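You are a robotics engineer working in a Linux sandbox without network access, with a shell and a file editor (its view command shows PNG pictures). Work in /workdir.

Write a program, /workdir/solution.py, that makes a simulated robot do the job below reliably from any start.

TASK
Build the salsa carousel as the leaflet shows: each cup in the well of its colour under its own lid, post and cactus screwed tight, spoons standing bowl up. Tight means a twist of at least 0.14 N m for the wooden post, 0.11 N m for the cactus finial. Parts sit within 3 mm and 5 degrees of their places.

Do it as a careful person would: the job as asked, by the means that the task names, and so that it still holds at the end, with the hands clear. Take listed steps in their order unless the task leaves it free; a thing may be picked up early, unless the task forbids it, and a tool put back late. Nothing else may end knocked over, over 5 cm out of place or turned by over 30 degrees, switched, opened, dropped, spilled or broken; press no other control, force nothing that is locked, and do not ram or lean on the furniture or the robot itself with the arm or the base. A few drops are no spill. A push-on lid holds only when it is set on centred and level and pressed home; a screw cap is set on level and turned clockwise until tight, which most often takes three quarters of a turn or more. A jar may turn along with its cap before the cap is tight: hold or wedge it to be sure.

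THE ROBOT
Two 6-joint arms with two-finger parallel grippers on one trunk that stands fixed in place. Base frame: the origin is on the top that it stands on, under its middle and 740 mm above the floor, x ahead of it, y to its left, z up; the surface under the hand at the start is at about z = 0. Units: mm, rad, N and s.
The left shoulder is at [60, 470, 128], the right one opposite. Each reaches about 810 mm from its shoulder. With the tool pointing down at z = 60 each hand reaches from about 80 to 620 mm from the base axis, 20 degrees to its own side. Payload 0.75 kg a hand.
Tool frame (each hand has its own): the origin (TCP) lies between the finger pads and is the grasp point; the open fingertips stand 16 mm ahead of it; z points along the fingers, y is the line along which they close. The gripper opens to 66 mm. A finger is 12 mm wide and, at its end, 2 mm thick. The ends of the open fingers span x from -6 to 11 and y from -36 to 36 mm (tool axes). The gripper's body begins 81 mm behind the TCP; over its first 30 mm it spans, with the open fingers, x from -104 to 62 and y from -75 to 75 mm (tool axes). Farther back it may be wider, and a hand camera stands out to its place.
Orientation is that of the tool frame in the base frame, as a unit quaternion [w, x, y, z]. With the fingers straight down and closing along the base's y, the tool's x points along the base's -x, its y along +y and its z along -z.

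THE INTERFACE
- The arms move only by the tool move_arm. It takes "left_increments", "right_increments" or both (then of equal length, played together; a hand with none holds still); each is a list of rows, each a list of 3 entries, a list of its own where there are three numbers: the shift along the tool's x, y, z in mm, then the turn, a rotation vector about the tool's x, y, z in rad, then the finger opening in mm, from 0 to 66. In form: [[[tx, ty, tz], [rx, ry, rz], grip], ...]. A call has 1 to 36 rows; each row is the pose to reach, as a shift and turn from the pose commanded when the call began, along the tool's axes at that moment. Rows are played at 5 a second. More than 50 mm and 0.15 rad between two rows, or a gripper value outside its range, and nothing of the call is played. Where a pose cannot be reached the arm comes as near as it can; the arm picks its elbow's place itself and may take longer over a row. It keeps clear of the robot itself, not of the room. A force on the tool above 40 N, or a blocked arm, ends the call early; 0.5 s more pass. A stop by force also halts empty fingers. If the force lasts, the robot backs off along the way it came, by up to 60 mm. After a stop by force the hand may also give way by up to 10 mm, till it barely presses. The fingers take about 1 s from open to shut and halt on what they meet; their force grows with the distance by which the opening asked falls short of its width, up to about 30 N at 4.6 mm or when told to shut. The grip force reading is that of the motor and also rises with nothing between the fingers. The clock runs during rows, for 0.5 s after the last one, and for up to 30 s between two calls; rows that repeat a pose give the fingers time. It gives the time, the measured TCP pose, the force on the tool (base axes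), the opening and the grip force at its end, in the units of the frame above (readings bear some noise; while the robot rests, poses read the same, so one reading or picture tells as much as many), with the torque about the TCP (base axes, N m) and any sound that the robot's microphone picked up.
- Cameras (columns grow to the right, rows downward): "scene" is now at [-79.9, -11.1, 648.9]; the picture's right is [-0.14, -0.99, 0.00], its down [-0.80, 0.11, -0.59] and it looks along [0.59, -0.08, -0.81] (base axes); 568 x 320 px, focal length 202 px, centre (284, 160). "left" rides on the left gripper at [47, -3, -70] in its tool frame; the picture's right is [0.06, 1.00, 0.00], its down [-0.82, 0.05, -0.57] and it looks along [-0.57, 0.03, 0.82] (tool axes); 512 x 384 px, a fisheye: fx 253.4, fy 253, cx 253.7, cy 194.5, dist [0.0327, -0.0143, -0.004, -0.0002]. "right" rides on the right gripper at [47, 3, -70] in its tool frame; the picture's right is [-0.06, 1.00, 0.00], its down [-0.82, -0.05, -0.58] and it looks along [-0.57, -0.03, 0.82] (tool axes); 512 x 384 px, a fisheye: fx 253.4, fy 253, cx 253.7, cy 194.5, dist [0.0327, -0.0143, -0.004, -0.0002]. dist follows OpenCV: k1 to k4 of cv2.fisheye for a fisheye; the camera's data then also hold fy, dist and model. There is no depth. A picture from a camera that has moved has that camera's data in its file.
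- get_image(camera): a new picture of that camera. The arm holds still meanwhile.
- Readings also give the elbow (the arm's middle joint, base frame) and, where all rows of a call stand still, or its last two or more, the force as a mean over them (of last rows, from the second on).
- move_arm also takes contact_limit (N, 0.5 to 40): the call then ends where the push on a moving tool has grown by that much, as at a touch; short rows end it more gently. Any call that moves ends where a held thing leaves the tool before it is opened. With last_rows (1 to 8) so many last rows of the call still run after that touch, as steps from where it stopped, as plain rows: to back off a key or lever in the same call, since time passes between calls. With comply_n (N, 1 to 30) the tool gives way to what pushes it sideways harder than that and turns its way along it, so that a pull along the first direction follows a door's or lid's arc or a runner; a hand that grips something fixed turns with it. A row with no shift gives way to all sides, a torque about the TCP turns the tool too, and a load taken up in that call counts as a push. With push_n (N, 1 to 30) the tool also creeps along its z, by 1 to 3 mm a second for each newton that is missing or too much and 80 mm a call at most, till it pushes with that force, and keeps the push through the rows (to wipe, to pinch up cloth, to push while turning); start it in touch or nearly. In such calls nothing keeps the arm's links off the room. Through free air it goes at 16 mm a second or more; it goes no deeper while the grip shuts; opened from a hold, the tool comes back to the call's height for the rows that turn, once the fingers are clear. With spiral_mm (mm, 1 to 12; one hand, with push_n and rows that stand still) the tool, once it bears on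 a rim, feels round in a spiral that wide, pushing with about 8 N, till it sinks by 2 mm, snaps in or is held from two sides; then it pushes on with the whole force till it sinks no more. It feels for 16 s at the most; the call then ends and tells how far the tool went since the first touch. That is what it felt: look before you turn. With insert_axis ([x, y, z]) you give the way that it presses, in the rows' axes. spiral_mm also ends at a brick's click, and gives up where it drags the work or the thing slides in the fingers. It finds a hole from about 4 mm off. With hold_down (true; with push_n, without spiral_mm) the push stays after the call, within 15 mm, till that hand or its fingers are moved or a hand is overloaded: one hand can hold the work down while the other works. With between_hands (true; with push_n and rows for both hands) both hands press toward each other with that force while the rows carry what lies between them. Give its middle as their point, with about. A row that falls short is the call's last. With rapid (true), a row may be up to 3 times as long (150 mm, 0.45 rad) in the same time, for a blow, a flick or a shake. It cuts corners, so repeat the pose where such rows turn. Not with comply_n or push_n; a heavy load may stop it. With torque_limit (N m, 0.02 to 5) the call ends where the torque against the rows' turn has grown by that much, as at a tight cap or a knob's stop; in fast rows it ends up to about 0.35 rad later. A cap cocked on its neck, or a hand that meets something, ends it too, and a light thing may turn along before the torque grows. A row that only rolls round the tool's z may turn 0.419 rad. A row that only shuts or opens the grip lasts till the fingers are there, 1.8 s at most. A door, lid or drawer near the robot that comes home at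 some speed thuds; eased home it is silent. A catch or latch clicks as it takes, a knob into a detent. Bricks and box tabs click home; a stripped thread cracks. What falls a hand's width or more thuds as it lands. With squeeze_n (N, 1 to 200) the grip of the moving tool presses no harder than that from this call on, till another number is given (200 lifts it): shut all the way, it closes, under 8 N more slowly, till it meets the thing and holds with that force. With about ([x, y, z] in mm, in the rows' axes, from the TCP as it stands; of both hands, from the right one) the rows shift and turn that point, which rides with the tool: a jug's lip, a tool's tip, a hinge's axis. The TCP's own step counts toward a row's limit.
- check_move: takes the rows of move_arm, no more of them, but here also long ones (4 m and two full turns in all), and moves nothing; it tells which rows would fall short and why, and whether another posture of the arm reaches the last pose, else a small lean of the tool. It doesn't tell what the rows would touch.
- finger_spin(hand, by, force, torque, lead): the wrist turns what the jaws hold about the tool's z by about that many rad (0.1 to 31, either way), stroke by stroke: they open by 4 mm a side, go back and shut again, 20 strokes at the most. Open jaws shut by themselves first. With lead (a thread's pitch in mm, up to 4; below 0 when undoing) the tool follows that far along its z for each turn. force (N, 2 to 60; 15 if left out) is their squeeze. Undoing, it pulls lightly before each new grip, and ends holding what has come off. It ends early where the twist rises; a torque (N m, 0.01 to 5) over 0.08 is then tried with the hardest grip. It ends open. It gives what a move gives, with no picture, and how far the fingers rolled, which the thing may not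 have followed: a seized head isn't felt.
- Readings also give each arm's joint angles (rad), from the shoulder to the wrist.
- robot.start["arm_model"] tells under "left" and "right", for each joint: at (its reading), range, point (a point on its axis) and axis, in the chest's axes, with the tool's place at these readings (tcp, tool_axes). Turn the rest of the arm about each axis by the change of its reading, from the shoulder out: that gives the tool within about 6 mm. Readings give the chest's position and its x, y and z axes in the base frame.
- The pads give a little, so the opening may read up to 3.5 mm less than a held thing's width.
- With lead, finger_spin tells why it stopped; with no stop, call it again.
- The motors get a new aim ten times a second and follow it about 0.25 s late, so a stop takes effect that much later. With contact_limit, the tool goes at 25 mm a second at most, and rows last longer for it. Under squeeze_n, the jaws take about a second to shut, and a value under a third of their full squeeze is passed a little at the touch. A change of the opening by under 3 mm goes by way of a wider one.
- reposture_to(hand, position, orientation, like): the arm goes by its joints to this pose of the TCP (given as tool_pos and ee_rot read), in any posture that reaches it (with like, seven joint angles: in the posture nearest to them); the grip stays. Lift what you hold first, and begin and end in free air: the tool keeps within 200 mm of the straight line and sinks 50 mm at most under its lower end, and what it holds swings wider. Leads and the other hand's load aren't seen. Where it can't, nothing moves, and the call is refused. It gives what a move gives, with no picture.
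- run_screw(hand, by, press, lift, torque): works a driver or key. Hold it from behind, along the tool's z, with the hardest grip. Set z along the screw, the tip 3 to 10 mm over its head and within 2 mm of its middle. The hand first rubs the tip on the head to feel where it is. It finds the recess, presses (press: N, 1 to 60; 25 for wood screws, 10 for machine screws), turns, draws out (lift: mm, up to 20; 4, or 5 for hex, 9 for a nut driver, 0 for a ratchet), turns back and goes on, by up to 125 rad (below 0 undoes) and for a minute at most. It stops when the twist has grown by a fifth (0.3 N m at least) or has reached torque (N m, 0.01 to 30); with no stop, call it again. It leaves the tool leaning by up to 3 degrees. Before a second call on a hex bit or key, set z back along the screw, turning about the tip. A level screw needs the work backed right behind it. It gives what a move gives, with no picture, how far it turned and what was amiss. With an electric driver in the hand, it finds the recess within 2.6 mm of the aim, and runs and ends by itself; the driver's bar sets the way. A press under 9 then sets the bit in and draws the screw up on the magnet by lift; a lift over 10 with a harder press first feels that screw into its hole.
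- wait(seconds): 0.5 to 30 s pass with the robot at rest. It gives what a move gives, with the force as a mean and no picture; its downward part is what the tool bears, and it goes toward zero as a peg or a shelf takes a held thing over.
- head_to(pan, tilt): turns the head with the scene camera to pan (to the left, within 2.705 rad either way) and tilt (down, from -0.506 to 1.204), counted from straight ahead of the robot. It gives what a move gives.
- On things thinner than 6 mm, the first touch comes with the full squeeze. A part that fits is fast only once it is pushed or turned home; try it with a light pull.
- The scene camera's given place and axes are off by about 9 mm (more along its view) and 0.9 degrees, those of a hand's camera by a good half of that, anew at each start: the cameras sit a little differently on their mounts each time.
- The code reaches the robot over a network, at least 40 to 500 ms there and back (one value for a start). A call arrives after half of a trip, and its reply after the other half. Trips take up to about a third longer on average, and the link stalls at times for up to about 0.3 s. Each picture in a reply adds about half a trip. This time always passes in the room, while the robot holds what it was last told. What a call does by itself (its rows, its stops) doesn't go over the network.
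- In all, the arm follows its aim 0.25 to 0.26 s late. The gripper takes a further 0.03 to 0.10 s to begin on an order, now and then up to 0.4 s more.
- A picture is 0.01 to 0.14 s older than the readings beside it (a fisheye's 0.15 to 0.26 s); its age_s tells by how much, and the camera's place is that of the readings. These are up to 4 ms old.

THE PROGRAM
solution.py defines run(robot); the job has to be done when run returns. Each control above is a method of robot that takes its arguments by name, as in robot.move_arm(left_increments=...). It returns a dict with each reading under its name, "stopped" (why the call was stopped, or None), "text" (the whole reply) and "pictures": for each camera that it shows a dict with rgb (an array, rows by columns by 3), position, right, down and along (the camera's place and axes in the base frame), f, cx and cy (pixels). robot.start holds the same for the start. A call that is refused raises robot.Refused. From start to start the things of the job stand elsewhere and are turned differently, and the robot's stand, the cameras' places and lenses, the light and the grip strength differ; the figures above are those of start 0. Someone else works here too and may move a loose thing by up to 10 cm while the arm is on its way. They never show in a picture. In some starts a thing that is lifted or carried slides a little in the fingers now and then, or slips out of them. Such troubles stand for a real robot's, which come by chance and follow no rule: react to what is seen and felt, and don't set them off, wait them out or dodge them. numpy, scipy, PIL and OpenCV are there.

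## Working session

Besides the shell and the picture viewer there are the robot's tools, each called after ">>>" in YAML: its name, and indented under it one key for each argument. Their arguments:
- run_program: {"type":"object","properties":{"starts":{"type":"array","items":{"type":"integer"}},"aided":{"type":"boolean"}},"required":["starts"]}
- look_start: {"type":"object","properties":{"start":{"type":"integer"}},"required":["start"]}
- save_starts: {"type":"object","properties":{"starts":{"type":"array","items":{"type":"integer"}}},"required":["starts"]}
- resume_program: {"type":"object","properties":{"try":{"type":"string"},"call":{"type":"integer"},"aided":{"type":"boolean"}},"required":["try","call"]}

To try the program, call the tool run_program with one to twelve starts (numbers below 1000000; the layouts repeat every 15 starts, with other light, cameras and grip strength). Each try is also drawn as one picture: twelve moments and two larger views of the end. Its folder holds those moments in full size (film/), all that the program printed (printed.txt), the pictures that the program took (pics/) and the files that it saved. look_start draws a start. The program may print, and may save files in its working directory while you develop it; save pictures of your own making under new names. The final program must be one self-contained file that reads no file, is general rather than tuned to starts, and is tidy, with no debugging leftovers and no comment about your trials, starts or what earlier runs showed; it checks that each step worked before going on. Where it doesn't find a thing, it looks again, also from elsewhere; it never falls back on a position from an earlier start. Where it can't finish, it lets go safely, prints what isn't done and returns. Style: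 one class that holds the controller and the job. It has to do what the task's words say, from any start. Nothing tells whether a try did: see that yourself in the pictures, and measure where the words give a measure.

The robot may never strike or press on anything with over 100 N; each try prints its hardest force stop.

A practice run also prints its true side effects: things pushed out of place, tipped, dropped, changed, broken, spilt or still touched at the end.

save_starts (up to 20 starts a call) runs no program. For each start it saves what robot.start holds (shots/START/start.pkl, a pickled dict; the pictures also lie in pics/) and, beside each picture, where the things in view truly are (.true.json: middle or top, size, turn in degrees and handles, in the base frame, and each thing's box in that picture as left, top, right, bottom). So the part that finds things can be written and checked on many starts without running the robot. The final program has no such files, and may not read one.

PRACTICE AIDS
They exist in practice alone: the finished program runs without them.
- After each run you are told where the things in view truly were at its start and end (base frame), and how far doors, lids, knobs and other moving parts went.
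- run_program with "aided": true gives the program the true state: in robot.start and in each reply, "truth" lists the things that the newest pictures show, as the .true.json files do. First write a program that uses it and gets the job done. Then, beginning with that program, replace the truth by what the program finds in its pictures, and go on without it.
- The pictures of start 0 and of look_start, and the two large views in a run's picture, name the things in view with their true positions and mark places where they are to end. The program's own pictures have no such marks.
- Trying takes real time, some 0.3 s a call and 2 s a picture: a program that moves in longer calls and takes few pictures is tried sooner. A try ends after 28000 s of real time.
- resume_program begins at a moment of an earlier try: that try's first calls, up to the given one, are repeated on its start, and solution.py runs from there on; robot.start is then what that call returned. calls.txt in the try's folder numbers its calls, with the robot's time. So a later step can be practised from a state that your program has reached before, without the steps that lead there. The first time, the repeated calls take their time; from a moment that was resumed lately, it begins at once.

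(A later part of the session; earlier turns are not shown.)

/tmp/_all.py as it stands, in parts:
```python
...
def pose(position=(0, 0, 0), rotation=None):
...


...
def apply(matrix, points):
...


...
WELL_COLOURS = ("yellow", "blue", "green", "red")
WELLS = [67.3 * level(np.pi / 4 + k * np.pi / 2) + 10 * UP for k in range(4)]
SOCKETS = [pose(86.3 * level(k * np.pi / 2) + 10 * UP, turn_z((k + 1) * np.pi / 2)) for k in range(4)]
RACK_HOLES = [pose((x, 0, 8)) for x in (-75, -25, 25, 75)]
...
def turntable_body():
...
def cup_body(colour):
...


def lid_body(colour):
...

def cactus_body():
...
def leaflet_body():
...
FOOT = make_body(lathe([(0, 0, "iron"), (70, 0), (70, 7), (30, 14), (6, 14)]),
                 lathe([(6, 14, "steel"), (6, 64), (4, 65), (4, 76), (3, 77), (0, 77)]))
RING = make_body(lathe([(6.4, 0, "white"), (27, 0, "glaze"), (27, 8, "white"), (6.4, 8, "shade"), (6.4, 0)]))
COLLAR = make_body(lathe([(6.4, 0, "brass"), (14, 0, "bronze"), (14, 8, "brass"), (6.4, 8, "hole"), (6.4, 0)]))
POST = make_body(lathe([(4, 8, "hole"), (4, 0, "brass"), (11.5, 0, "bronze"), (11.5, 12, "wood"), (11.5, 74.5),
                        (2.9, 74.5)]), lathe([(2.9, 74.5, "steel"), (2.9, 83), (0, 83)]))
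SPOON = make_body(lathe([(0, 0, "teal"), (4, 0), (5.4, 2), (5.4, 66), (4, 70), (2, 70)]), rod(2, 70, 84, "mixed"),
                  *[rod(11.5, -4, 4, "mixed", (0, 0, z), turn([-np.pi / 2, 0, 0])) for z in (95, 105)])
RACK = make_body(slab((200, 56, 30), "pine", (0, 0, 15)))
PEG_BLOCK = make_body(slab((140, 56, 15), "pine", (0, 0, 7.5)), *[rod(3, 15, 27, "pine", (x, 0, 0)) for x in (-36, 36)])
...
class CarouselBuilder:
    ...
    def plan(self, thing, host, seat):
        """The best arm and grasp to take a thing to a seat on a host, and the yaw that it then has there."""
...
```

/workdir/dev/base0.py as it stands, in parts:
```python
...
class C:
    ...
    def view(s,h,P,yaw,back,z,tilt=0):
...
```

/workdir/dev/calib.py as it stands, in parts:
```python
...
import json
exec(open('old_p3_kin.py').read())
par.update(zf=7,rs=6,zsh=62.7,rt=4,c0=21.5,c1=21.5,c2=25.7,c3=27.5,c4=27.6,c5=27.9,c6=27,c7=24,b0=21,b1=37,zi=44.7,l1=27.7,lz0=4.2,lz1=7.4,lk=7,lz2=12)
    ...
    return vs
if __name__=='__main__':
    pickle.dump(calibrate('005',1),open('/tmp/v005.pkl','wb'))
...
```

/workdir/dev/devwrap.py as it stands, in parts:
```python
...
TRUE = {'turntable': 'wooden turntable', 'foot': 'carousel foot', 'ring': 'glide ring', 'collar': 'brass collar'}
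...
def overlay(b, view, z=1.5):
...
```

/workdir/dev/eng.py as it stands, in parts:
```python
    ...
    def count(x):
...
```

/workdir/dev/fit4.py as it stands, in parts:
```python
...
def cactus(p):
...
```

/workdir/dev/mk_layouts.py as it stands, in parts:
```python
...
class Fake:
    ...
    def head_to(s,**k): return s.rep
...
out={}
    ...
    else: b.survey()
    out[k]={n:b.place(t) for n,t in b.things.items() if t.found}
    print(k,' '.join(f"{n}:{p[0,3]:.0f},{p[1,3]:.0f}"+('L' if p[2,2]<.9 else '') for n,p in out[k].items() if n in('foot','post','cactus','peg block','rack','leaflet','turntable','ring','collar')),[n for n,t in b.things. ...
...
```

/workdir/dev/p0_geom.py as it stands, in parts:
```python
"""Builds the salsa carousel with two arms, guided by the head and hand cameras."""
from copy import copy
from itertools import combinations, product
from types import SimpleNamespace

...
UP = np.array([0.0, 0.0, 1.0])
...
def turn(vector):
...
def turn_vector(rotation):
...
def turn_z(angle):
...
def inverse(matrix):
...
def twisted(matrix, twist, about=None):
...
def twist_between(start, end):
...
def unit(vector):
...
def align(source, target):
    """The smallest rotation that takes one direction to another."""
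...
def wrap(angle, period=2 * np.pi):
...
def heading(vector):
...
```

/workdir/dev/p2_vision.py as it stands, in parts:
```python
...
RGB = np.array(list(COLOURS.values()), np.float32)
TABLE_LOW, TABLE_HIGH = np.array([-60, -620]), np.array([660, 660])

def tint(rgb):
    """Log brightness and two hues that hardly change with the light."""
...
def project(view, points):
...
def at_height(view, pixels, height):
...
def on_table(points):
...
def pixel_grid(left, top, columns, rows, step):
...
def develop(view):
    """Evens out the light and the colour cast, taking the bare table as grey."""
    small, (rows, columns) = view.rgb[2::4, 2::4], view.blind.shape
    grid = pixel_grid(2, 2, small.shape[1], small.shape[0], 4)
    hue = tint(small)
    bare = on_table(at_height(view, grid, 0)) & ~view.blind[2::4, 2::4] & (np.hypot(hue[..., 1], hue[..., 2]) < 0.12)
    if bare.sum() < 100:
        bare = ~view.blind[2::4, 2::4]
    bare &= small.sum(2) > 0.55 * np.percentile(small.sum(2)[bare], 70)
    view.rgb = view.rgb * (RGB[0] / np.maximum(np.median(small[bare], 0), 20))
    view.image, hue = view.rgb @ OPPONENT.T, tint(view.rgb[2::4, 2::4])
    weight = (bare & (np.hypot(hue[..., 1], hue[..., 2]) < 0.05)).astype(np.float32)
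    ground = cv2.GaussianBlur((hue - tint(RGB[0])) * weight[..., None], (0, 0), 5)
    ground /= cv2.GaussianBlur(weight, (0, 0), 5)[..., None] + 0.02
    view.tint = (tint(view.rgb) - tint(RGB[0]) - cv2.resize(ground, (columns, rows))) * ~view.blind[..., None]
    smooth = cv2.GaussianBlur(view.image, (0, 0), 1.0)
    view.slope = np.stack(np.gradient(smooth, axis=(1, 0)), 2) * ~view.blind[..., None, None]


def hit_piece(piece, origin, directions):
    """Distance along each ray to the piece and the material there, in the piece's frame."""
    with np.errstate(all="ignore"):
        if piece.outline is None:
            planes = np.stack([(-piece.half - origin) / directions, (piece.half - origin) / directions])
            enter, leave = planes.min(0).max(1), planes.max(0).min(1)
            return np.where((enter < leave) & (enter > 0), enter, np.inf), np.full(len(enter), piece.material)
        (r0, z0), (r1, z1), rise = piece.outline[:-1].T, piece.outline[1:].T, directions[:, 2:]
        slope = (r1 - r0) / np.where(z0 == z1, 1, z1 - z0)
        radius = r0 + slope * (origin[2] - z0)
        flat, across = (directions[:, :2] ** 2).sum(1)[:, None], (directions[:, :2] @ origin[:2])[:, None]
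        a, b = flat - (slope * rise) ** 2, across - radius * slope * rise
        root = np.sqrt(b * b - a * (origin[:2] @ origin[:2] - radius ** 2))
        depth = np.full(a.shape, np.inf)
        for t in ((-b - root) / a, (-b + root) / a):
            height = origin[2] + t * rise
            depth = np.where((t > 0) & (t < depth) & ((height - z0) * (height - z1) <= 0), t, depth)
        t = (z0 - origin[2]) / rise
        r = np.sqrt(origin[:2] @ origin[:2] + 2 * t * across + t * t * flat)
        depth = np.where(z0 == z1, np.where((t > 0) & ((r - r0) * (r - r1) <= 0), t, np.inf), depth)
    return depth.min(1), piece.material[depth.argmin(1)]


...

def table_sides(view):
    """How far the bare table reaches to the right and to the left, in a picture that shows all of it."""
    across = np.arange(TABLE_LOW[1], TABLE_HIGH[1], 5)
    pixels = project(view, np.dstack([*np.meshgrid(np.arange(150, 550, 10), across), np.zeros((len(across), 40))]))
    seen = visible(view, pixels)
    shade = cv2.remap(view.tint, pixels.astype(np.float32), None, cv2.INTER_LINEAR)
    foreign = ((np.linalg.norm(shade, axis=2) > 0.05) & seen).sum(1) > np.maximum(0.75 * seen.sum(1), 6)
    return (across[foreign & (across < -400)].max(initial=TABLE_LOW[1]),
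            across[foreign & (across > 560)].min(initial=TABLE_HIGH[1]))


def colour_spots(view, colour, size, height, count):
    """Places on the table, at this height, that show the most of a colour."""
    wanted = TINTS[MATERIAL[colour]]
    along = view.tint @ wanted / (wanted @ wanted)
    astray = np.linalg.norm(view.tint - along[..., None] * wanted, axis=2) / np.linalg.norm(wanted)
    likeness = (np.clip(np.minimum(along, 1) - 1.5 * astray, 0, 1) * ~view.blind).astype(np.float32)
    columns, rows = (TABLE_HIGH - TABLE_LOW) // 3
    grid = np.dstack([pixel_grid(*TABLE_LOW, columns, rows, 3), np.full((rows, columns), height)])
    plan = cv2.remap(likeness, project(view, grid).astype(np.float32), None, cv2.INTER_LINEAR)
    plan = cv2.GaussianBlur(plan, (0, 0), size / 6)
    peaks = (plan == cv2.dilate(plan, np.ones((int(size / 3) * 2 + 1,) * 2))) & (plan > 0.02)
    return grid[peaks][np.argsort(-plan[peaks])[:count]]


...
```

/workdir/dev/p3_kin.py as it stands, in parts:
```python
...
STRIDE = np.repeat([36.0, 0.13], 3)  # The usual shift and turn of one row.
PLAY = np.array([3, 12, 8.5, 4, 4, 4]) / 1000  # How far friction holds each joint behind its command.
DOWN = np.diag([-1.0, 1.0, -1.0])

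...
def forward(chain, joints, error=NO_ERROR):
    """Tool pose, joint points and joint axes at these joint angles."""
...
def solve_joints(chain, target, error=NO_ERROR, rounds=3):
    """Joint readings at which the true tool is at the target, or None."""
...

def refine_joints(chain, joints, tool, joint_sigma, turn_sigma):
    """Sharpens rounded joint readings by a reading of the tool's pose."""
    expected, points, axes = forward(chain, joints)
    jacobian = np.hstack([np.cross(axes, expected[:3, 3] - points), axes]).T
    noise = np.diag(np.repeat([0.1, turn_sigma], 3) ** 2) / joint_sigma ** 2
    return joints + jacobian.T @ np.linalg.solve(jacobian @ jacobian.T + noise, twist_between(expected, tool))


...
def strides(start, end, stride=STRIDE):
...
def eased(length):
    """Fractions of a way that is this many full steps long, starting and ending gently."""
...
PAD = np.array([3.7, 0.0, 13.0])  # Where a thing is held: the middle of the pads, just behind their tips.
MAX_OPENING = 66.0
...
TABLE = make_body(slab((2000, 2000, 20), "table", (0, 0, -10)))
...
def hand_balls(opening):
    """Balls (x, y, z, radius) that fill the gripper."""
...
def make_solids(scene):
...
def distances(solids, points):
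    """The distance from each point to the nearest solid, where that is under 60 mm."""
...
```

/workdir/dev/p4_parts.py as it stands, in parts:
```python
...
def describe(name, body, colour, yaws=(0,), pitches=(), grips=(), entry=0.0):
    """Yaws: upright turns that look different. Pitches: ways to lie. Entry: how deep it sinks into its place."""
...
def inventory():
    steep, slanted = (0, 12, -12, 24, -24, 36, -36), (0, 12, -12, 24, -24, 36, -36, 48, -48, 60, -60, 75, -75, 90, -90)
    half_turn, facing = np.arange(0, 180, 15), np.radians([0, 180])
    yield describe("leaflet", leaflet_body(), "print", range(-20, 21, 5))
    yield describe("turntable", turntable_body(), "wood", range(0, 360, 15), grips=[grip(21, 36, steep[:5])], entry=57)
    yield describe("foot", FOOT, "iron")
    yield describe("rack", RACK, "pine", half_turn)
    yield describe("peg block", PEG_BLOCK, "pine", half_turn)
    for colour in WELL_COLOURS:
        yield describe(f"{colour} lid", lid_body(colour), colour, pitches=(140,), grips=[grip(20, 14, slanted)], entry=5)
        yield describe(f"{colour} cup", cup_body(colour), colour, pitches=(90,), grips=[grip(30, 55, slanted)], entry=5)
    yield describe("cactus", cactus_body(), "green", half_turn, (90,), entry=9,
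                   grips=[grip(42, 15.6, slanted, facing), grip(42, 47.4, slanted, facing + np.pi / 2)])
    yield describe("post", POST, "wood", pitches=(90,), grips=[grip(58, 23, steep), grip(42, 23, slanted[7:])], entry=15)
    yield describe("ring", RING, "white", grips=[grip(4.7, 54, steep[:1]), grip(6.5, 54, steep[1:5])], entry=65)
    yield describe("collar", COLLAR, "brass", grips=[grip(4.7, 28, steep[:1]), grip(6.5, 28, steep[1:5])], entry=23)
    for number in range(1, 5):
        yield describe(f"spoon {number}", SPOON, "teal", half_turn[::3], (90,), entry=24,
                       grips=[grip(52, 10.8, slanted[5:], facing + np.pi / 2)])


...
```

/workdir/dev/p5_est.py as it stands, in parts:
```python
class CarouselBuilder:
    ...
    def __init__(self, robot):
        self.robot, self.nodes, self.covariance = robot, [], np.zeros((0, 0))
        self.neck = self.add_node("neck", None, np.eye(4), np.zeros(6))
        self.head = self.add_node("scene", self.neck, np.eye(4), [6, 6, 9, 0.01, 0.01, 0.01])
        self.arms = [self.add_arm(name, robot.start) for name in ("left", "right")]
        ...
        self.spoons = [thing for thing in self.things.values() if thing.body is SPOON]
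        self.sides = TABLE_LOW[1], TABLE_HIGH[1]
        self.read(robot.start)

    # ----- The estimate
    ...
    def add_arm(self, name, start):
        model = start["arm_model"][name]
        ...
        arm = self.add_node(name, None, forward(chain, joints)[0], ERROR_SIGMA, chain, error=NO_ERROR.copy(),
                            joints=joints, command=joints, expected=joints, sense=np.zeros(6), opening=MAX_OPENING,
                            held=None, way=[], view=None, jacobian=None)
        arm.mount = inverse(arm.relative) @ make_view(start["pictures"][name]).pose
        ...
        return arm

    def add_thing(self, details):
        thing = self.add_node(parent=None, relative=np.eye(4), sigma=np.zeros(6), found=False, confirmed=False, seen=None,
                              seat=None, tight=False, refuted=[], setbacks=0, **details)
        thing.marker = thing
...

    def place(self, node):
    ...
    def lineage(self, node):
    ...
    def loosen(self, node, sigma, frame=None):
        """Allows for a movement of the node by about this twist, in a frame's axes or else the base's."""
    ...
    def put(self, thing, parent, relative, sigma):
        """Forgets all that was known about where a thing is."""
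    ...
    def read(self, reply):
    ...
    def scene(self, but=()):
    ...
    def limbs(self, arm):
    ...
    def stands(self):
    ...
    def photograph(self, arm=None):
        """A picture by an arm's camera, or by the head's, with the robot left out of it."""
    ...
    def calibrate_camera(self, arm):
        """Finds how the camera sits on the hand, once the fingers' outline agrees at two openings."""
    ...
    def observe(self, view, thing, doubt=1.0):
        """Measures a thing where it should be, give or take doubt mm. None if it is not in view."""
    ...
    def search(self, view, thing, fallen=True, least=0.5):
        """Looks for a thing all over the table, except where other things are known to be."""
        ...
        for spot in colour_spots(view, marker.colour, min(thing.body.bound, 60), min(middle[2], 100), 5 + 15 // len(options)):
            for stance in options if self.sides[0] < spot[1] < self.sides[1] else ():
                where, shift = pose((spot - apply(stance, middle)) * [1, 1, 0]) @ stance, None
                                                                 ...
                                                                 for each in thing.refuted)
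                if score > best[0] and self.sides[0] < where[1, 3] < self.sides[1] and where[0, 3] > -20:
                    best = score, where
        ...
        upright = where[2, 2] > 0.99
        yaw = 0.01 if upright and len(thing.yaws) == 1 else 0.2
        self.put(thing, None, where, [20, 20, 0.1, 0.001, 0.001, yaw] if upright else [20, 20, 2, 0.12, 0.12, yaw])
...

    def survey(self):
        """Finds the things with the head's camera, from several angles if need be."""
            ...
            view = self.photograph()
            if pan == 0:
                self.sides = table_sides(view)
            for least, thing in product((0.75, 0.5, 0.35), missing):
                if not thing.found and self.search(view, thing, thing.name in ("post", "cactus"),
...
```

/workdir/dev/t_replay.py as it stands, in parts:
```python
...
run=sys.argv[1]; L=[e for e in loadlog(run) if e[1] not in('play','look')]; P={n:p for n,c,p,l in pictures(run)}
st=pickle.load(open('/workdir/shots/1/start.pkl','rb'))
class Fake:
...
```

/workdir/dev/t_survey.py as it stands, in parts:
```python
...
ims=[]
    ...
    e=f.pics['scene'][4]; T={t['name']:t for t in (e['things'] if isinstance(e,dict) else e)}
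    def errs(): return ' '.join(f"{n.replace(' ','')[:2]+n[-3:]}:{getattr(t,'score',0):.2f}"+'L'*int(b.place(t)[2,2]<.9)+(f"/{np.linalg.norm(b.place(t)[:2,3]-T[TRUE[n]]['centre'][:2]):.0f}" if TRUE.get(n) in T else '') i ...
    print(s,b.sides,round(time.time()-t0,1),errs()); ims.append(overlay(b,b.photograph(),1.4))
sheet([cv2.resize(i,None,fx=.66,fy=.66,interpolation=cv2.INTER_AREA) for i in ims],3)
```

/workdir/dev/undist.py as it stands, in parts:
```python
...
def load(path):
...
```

```bash
cd /workdir/dev && python3 - <<'E'
def sub(f,a,b):
    s=open(f).read(); assert s.count(a)==1,(f,a,s.count(a)); open(f,'w').write(s.replace(a,b))
sub('p5_est.py',"for stance in options if self.sides[0] < spot[1] < self.sides[1] else ():","for stance in options:")
sub('p5_est.py',"if score > best[0] and self.sides[0] < where[1, 3] < self.sides[1] and where[0, 3] > -20:","if score > best[0] and on_table(where[:3, 3]):")
sub('p5_est.py',"""            if pan == 0:
                self.sides = table_sides(view)
""","")
sub('p5_est.py',"""        self.sides = TABLE_LOW[1], TABLE_HIGH[1]
""","")
s=open('p2_vision.py').read(); a=s.index('def table_sides'); b=s.index('def colour_spots'); open('p2_vision.py','w').write(s[:a]+s[b:])
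sub('p2_vision.py',"np.array([-60, -620]), np.array([660, 660])","np.array([-40, -620]), np.array([660, 650])")
sub('t_survey.py','b.sides,','')
sub('t_survey.py',"""f"/{np.linalg.norm(b.place(t)[:2,3]-T[TRUE[n]]['centre'][:2]):.0f}" if TRUE.get(n) in T else ''""","""f"/{np.linalg.norm(b.place(t)[:2,3]-T[TRUE[n]]['centre'][:2]):.0f}" if TRUE.get(n) in T else f"@{b.place(t)[0,3]:.0f},{b.place(t)[1,3]:.0f}" if n in('post','cactus','leaflet') else ''""")
E
(python3 t_survey.py 17 18 19 20 21 22 > /tmp/o1 & python3 t_survey.py 23 24 25 26 27 28 >/tmp/o2; wait; cat /tmp/o1 /tmp/o2)
```

```text
17 10.8 lelet:0.61@500,23 tuble:0.93/5 fooot:0.97/4 raack:0.80 peock:0.93 yelid:0.98/2 yecup:0.90/5 bllid:0.96/6 blcup:0.86/14 grlid:0.92/1 grcup:0.83/9 relid:0.97/9 recup:0.88/7 catus:0.88@442,585 poost:0.93@539,416 riing:0.68/6 colar:0.93/5
18 14.1 lelet:0.67@460,-31 tuble:0.94/18 fooot:0.97/14 raack:0.73 peock:0.84 yelid:0.98/9 yecup:0.72/13 bllid:0.96/14 blcup:0.81/13 grlid:0.95/9 grcup:0.82/7 relid:0.97/10 recup:0.60/11 catus:0.74@472,370 poost:0.83L@248,-590 riing:0.90/17 colar:0.88/21
19 11.4 lelet:0.71@510,-9 tuble:0.95/5 fooot:0.97/6 raack:0.84 peock:0.94 yelid:0.98/14 yecup:0.89/7 bllid:0.97/10 blcup:0.52/13 grlid:0.96/9 grcup:0.85/11 relid:0.98/8 recup:0.88/16 catus:0.89@452,455 poost:0.93@333,404 riing:0.83/4 colar:0.87/5
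20 13.5 lelet:0.62@516,67 tuble:0.95/6 fooot:0.97/10 raack:0.86 peock:0.94 yelid:0.98/8 yecup:0.88/7 bllid:0.96/13 blcup:0.83/17 grlid:0.97/10 grcup:0.88/9 relid:0.94/17 recup:0.91/12 catus:0.83@219,575 poost:0.84L@442,329 ring:MISSING colar:0.92/8
21 11.7 lelet:0.64@507,42 tuble:0.91/6 fooot:0.96/4 raack:0.89 peock:0.94 yelid:0.98/7 yecup:0.89/5 bllid:0.97/6 blcup:0.82/7 grlid:0.95/6 grcup:0.86/9 relid:0.93/6 recup:0.90/8 catus:0.89@463,261 poost:0.96@266,548 riing:0.71/5 colar:0.94/9
22 11.4 lelet:0.71@497,-43 tuble:0.95/10 fooot:0.97/11 raack:0.90 peock:0.95 yelid:0.98/18 yecup:0.91/21 bllid:0.98/13 blcup:0.81/21 grlid:0.98/15 grcup:0.81/19 relid:0.98/11 recup:0.90/12 catus:0.88@506,373 poost:0.93@419,559 riing:0.76/10 colar:0.92/11
23 11.1 lelet:0.67@516,-7 tuble:0.93/3 fooot:0.97/6 raack:0.88 peock:0.90 yelid:0.98/13 yecup:0.88/14 bllid:0.92/5 blcup:0.78/18 grlid:0.95/6 grcup:0.79/11 relid:0.97/18 recup:0.90/13 catus:0.58@469,148 poost:0.85@490,378 riing:0.70/8 colar:0.91/4
24 12.9 lelet:0.65@498,-25 tuble:0.91/14 fooot:0.97/8 raack:0.85 peock:0.91 yelid:0.98/11 yecup:0.91/9 bllid:0.98/11 blcup:0.84/11 grlid:0.91/7 grcup:0.84/6 relid:0.97/7 recup:0.91/8 catus:0.82@398,158 poost:0.78L@-2,611 riing:0.78/8 colar:0.80/11
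25 12.4 lelet:0.43@528,-200 tuble:0.95/6 fooot:0.98/7 raack:0.88 peock:0.94 yelid:0.93/10 yecup:0.91/9 bllid:0.93/7 blcup:0.73/9 grlid:0.94/8 grcup:0.81/7 relid:0.97/10 recup:0.80/9 catus:0.83@440,27 poost:0.84@118,359 riing:0.52/9 colar:0.91/6
26 10.7 lelet:0.66@510,102 tuble:0.93/6 fooot:0.97/3 raack:0.88 peock:0.92 yelid:0.98/11 yecup:0.90/5 bllid:0.98/1 blcup:0.69/3 grlid:0.97/8 grcup:0.83/8 relid:0.97/7 recup:0.89/3 catus:0.77@378,511 poost:0.77@422,560 riing:0.77/9 colar:0.91/6
27 11.9 lelet:0.64@498,31 tuble:0.94/11 fooot:0.97/11 raack:0.86 peock:0.89 yelid:0.98/17 yecup:0.89/13 bllid:0.90/13 blcup:0.75/17 grlid:0.96/19 grcup:0.89/14 relid:0.97/12 recup:0.93/18 catus:0.85@496,426 poost:0.95@218,365 riing:0.78/9 colar:0.91/9
28 11.2 lelet:0.76@495,54 tuble:0.91/7 fooot:0.97/7 raack:0.87 peock:0.92 yelid:0.98/9 yecup:0.85/9 bllid:0.97/6 blcup:0.64/11 grlid:0.95/5 grcup:0.74/7 relid:0.97/7 recup:0.85/4 catus:0.56L@413,502 poost:0.87@534,435 riing:0.70/5 colar:0.82/7
```

```bash
cd /workdir/dev && python3 - <<'E'
def sub(f,a,b):
    s=open(f).read(); assert s.count(a)==1,(f,a,s.count(a)); open(f,'w').write(s.replace(a,b))
sub('p2_vision.py','''    grid = pixel_grid(2, 2, small.shape[1], small.shape[0], 4)
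    hue = tint(small)
    bare = on_table(at_height(view, grid, 0)) &''','''    places, hue = at_height(view, pixel_grid(2, 2, small.shape[1], small.shape[0], 4), 0), tint(small)
    bare = on_table(places) &''')
sub('p2_vision.py','''    ground = cv2.GaussianBlur((hue''','''    _, patches, details, _ = cv2.connectedComponentsWithStats(cv2.erode(weight, np.ones((2, 2))).astype(np.uint8))
    wide = (patches > 0) & (details[patches, cv2.CC_STAT_AREA] > 60)
    view.table = cv2.convexHull(np.vstack([places[wide][:, :2], view.pose[:2, 3]]).astype(np.float32))
    ground = cv2.GaussianBlur((hue''')
sub('p2_vision.py','''def hit_piece(''','''def on_bare_table(view, point):
    return cv2.pointPolygonTest(view.table, (float(point[0]), float(point[1])), False) > 0


def hit_piece(''')
sub('p2_vision.py','''    return grid[peaks][np.argsort(-plan[peaks])[:count]]''','''    return [spot for spot in grid[peaks][np.argsort(-plan[peaks])] if on_bare_table(view, spot)][:count]''')
sub('p5_est.py',"and on_table(where[:3, 3]):","and on_bare_table(view, apply(where, middle)):")
sub('p4_parts.py','''    yield describe("leaflet", leaflet_body(), "print", range(-20, 21, 5))
''','')
sub('p4_parts.py','''    for colour in WELL_COLOURS:''','''    yield describe("leaflet", leaflet_body(), "print", range(-20, 21, 5))
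    for colour in WELL_COLOURS:''')
sub('t_survey.py',"ims.append(overlay(b,b.photograph(),1.4))","v=b.photograph(); im=overlay(b,v,1.4); cv2.polylines(im,[(project(v,np.pad(v.table[:,0],((0,0),(0,1))))*1.4).astype(np.int32)],True,(0,160,0),2); ims.append(im)")
sub('t_survey.py',"for i in ims],3)","for i in ims],3,'/tmp/s%s.png'%sys.argv[1])")
E
(python3 t_survey.py 17 18 19 20 21 22 > /tmp/o1 & python3 t_survey.py 23 24 25 26 27 28 >/tmp/o2; wait; cat /tmp/o1 /tmp/o2 | sed -E 's/ (ye|bl|gr|re)(lid|cup):0.[789][0-9]\/[0-9]+//g'); python3 -c "
import cv2,numpy as np; cv2.imwrite('/tmp/a.png',np.vstack([cv2.imread('/tmp/s17.png'),cv2.imread('/tmp/s23.png')]))"
```

```text
17 10.1 tuble:0.93/8 fooot:0.97/5 raack:0.82 peock:0.93 lelet:0.61@497,25 catus:0.87@442,587 poost:0.93@537,417 riing:0.69/7 colar:0.92/7
18 11.5 tuble:0.94/19 fooot:0.97/15 raack:0.76 peock:0.84 lelet:0.67@460,-30 recup:0.60/11 catus:0.76@471,370 poost:0.75@366,453 riing:0.87/16 colar:0.89/21
19 10.4 tuble:0.95/6 fooot:0.97/5 raack:0.84 peock:0.93 lelet:0.72@507,-6 blcup:0.54/7 catus:0.88@448,454 poost:0.93@330,404 riing:0.82/7 colar:0.87/7
20 12.7 tuble:0.95/5 fooot:0.97/7 raack:0.84 peock:0.91 lelet:0.68@512,68 catus:0.83@217,573 poost:0.85L@438,327 ring:MISSING colar:0.93/8
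21 9.7 tuble:0.91/3 fooot:0.95/3 raack:0.90 peock:0.93 lelet:0.63@509,44 catus:0.91@465,263 poost:0.96@268,550 riing:0.72/3 colar:0.94/5
22 10.1 tuble:0.95/11 fooot:0.97/12 raack:0.91 peock:0.95 lelet:0.70@496,-40 catus:0.87@503,371 poost:0.94@417,556 riing:0.77/11 colar:0.91/14
23 11.0 tuble:0.93/3 fooot:0.96/7 raack:0.89 peock:0.89 lelet:0.71@518,-9 catus:0.59@471,147 poost:0.82@492,376 riing:0.69/8 colar:0.91/2
24 10.2 tuble:0.91/12 fooot:0.97/10 raack:0.88 peock:0.91 lelet:0.66@496,-25 catus:0.81@395,157 poost:0.62@460,161 riing:0.79/7 colar:0.79/9
25 10.1 tuble:0.95/7 fooot:0.98/7 raack:0.88 peock:0.94 lelet:0.71@512,-52 catus:0.83@439,27 poost:0.84@117,360 riing:0.67/9 colar:0.92/6
26 9.8 tuble:0.93/9 fooot:0.97/5 raack:0.89 peock:0.92 lelet:0.67@507,107 blcup:0.67/5 catus:0.77@376,514 poost:0.77@420,563 riing:0.79/7 colar:0.91/8
27 9.5 tuble:0.94/12 fooot:0.97/10 raack:0.88 peock:0.89 lelet:0.65@496,33 catus:0.87@492,424 poost:0.94@217,363 riing:0.78/11 colar:0.91/12
28 10.8 tuble:0.91/7 fooot:0.96/7 raack:0.87 peock:0.92 lelet:0.76@494,56 blcup:0.63/8 catus:0.40L@388,571 poost:0.87@534,435 riing:0.72/6 colar:0.82/6
```

View /tmp/a.png

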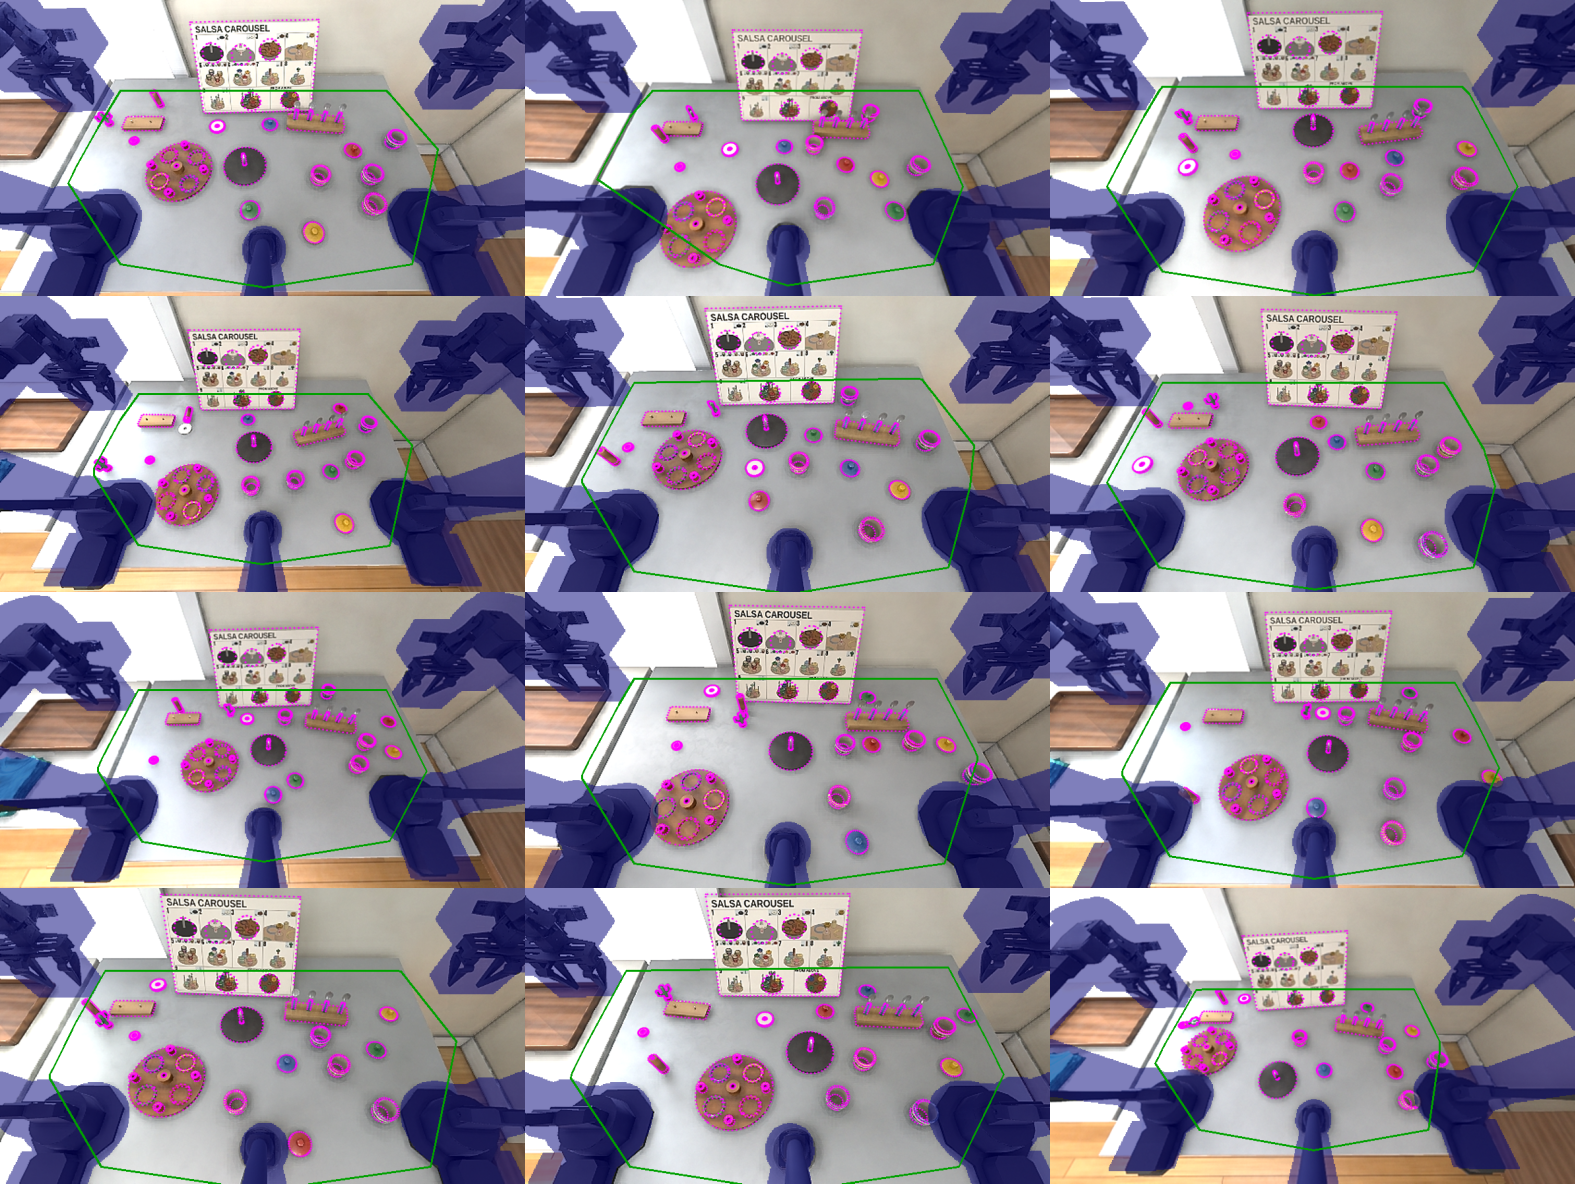

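```bash
cd /workdir/dev && python3 - <<'E'
def sub(f,a,b):
    s=open(f).read(); assert s.count(a)==1,(f,a,s.count(a)); open(f,'w').write(s.replace(a,b))
sub('p2_vision.py',"(float(point[0]), float(point[1])), False) > 0","(float(point[0]), float(point[1])), True) > -15")
sub('p0_geom.py',"from copy import copy\n","from copy import copy\nfrom functools import cache\n")
sub('p3_kin.py','''PLAY = np.array([3, 12, 8.5, 4, 4, 4]) / 1000  # How far friction holds each joint behind its command.
''','')
sub('p3_kin.py','''def refine_joints(''','''def friction_lag(joints):
    """How far friction holds each joint behind its command. At the shoulder that grows with the reach."""
    reach = 305 * np.sin(joints[1] + 0.2) + 300 * np.sin(joints[1] + joints[2])
    return np.array([1.6, 2 + 0.023 * abs(reach), 7.3, 1.6, 2.5, 1.6]) / 1000


def refine_joints(''')
E
cat > p4_parts.py <<'E'

# ---------------------------------------------------------------------------------------------
# The things on the table, and how they are held. Angles here are in degrees.

ROUND = range(0, 360, 15)
TILTS = (0, 12, -12, 24, -24, 36, -36, 48, -48, 60, -60, 75, -75, 90, -90)
FROM_BEHIND = ((0, 0, -60), (0, 0, -24))
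ON_TABLE = np.array([1, 1, 0, 0, 0, 0.0])
ANYWHERE = np.array([1, 1, 1, 0.02, 0.02, 0.02])
HEAD_ANGLES = [(0, 1.0), (0.6, 1.0), (-0.6, 1.0), (0, 0.8), (0, 1.2)]
TRAVEL_ROOM = 24.0
SCREW_REACH = 546.0  # How far from its shoulder an upright hand can still turn the cactus.
STAGES = ("ring", "turntable", "collar", "cup", "lid", "post", "cactus", "spoon")


def grip(height, width, tilts, azimuths=ROUND, way=FROM_BEHIND, pad=PAD, axis=np.eye(4), opening=None):
    """A family of grasps with the pads at this height on an axis. The way in is given in the tool's axes."""
    return SimpleNamespace(centre=axis @ pose(height * UP), width=width, tilts=tilts, azimuths=azimuths, way=way,
                           pad=np.array(pad), opening=opening or min(width + 20, MAX_OPENING))


def screw_grips(height, width, azimuths):
    """Upright grasps, entered from the side, in which the wrist's roll alone turns the thing."""
    return [grip(height, width, (0,), azimuths, ((50 * side, 0, -20), (22 * side, 0, -10)), (0, 0, PAD[2]), opening=62)
            for side in (1, -1)]


def grasp_pose(family, azimuth, tilt):
    return family.centre @ pose(rotation=spin(azimuth)[:3, :3] @ turn([0, -np.radians(tilt), 0]) @ DOWN) @ pose(-family.pad)


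def spin(degrees, centre=(0, 0, 0)):
    """A turn about an upright axis."""
    return pose(centre, turn_z(np.radians(degrees))) @ pose(-np.array(centre))


def approach(tool, way, lift=0.0):
    """A tool pose, the poses by which the fingers come and go, and the pose that much higher."""
    return [tool, *[tool @ pose(step) for step in way], *([pose(lift * UP) @ tool] if lift else [])]


CRANK_GRIPS = [grip(17, 21, TILTS[:11], (60, 75, 90, 105, 120, 240, 255, 270, 285, 300), axis=socket, opening=34)
               for socket in SOCKETS]
DRAG_GRIPS = [grip(32, 12, TILTS[:7], way=((0, 0, -80), (0, 0, -45)))]


def describe(name, body, colour, yaws=(0,), pitches=(), grips=(), host=None, seats=(), entry=0.0, spins=ROUND,
             twist=0.0, screw_grips=()):
    """Yaws: upright turns that look different. Pitches: ways to lie. Seats: its places on its host, which it
    enters from that far above, turned by any of the spins. Twist: what makes it tight, in N m."""
    return dict(locals())


def inventory():
    """The things in the order in which they are looked for."""
    half_turn = range(0, 180, 15)
    yield describe("turntable", turntable_body(), "wood", ROUND, (), [grip(21, 36, TILTS[:5])], "foot", [pose(22 * UP)], 55)
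    yield describe("foot", FOOT, "iron")
    yield describe("rack", RACK, "pine", half_turn)
    yield describe("peg block", PEG_BLOCK, "pine", half_turn)
    yield describe("leaflet", leaflet_body(), "print", range(-20, 21, 5))
    for colour, well in zip(WELL_COLOURS, WELLS):
        yield describe(f"{colour} lid", lid_body(colour), colour, (0,), (140,), [grip(20, 14, TILTS)],
                       f"{colour} cup", [pose(41.8 * UP)], 5)
        yield describe(f"{colour} cup", cup_body(colour), colour, (0,), (90,), [grip(35, 55.4, TILTS)],
                       "turntable", [pose(well)], 5)
    yield describe("cactus", cactus_body(), "green", half_turn, (90,),
                   [grip(42, 15.6, TILTS, (0, 180)), grip(42, 47.4, TILTS, (90, 270))], "post", [pose(74.5 * UP)], 9,
                   twist=0.11, screw_grips=screw_grips(6.5, 22, (0, 12, -12, 180, 192, 168)))
    yield describe("post", POST, "wood", (0,), (90,), [grip(58, 23, TILTS[:7]), grip(48, 23, TILTS[7:])],
                   "foot", [pose(65 * UP)], 12, twist=0.14, screw_grips=screw_grips(36, 23, ROUND))
    for name, body, colour, width, height in (("ring", RING, "white", 54, 14), ("collar", COLLAR, "brass", 28, 56)):
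        yield describe(name, body, colour, (0,), (), [grip(4.7, width, TILTS[:1]), grip(6.5, width, TILTS[1:5])],
                       "foot", [pose(height * UP)], 77 - height)
    for ordinal in ("first", "second", "third", "fourth"):
        yield describe(f"{ordinal} spoon", SPOON, "teal", half_turn[::3], (90,), [grip(52, 10.8, TILTS[5:])],
                       "turntable", SOCKETS, 24, (0, 180))


def stances(thing, fallen):
    """Poses in which a thing can rest on the table."""
    options = [spin(yaw) for yaw in thing.marker.yaws]
    if fallen:
        options += [spin(yaw) @ pose(rotation=turn([np.radians(pitch), 0, 0])) for pitch in thing.pitches for yaw in ROUND]
    return [pose(-apply(option, thing.body.points)[:, 2].min() * UP) @ option for option in options]
E
cat > p6_move.py <<'E'

    # ----- Moving

    def play(self, arm, path, opening=None, rests=1, free=True, **options):
        """Leads the arm through these joint readings, commanding ahead by what friction holds back.

        After a free move, what the arm falls short by counts as its sag. Otherwise it stays as a push.
        """
        arm.opening = arm.opening if opening is None else min(opening, MAX_OPENING)
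        commands = [arm.command]
        for joints in path:
            change = (joints - arm.expected) * (abs(joints - arm.expected) > 0.0004)
            sense = np.where(change, np.sign(change), arm.sense)
            start, end = commands[-1], commands[-1] + change + (sense - arm.sense) * friction_lag(joints)
            count = int(strides(forward(arm.chain, start)[0], forward(arm.chain, end)[0]) / 1.12) + 1
            commands += list(np.linspace(start, end, count + 1)[1:])
            arm.expected, arm.sense = arm.expected + change, sense
        commands = commands[1:] + commands[-1:] * rests
        while commands:
            origin, rows = inverse(forward(arm.chain, arm.command)[0]), []
            while commands and len(rows) < 36 and (not rows or np.linalg.norm(rows[-1][1]) < 2.8):
                arm.command = commands.pop(0)
                step = origin @ forward(arm.chain, arm.command)[0]
                rows.append([step[:3, 3].tolist(), turn_vector(step[:3, :3]).tolist(), float(arm.opening)])
            reply = self.read(self.robot.move_arm(**{f"{arm.name}_increments": rows}, **options))
            if reply["stopped"] or "out of reach" in reply["text"] or abs(arm.command - arm.joints).max() > 0.12:
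                arm.command, arm.expected, arm.sense = arm.joints, arm.joints, np.zeros(6)
                if options:
                    return reply
                raise RuntimeError(f"the {arm.name} arm was stopped: {reply['stopped'] or 'it fell short'}")
        if free:
            arm.expected = arm.joints
        return reply

    def joint_path(self, arm, corners):
        path = []
        for start, end in zip(corners, corners[1:]):
            tools = [forward(arm.chain, joints)[0] for joints in np.linspace(start, end, 7)]
            length = 6 * max(strides(a, b) for a, b in zip(tools, tools[1:]))
            path += [start + part * (end - start) for part in eased(length)] if length > 1e-6 else []
        return path

    def joints_for(self, arm, tool):
        joints = solve_joints(arm.chain, tool, arm.error)
        if joints is None:
            raise RuntimeError(f"a pose is beyond the {arm.name} arm")
        return joints

    def aimed(self, arm):
        """Where the tool would be if it bore on nothing."""
        return forward(arm.chain, arm.expected, arm.error)[0]

    def slide(self, arm, *targets, step=12.0, **options):
        """Moves the tool along straight lines, by step mm a row."""
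        corners = [self.aimed(arm), *targets]
        return self.play(arm, [self.joints_for(arm, twisted(start, part * twist_between(start, end)))
                               for start, end in zip(corners, targets)
                               for part in eased(max(strides(start, end, np.repeat([step, 0.1], 3)), 0.01))], **options)

    def orbit(self, arm, centre, degrees, step, **options):
        """Swings the tool round an upright axis, by step degrees a row."""
        return self.play(arm, [self.joints_for(arm, spin(part * degrees, centre) @ self.aimed(arm))
                               for part in eased(abs(degrees) / step)], **options)

    def home_in(self, arm, target, tolerance, depth_tolerance):
        """Comes slowly down to the target. Friction holds the joints alike each time, so a second go corrects the first."""
        for _ in range(3):
            miss = twist_between(arm.relative, target)
            if np.linalg.norm(np.r_[miss[:2], 40 * miss[3:]]) < tolerance and abs(miss[2]) < depth_tolerance:
                return
            self.slide(arm, *([pose(6 * UP) @ target] if miss[2] > -5 else []), target, step=3.5)

    def relax(self, arm):
        """Takes back any push on what the hand bears on, so that it stays put when it lets go."""
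        arm.expected = arm.expected + arm.sense * friction_lag(arm.joints)
        arm.sense = np.sign(arm.joints - arm.expected)
        self.play(arm, [arm.joints])
        arm.sense = np.zeros(6)

    # ----- Finding room

    def obstacles(self, arm, but=()):
        return [*self.scene(but), *self.stands(), *[limb for other in self.arms if other is not arm
                                                    for limb in self.limbs(other)]]

    def clearance(self, arm, joints, balls, solids):
        tool, points, _ = forward(arm.chain, joints, arm.error)
        forearm = points[2] + np.linspace(0.4, 1, 5)[:, None] * (points[4] - points[2])
        return (distances(solids, np.vstack([apply(tool, balls[:, :3]), forearm])) - np.r_[balls[:, 3], [35] * 5]).min()

    def raised(self, arm, joints, height):
        """A posture that much higher, drawn in toward the shoulder as far as need be."""
        tool, points, _ = forward(arm.chain, joints, arm.error)
        inward = unit((points[0] - points[4]) * [1, 1, 0])
        postures = (solve_joints(arm.chain, pose(height * UP + pull * inward) @ tool, arm.error, 1)
                    for pull in (0, 20, 45, 80, 120))
        return next((posture for posture in postures if posture is not None), None) if height else joints

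    def travel(self, arm, joints, opening=None):
        """Takes the arm, and what it holds, to a posture by the lowest way that is clear.

        Long ways pass above the height of loose things, which may have been moved.
        """
        balls = hand_balls(max(arm.width, opening or 0))
        if arm.held:
            balls = np.vstack([balls, np.pad(apply(arm.held.relative, arm.held.body.points), ((0, 0), (0, 1)))])
        far = np.linalg.norm((forward(arm.chain, joints, arm.error)[0] - arm.relative)[:2, 3]) > 70
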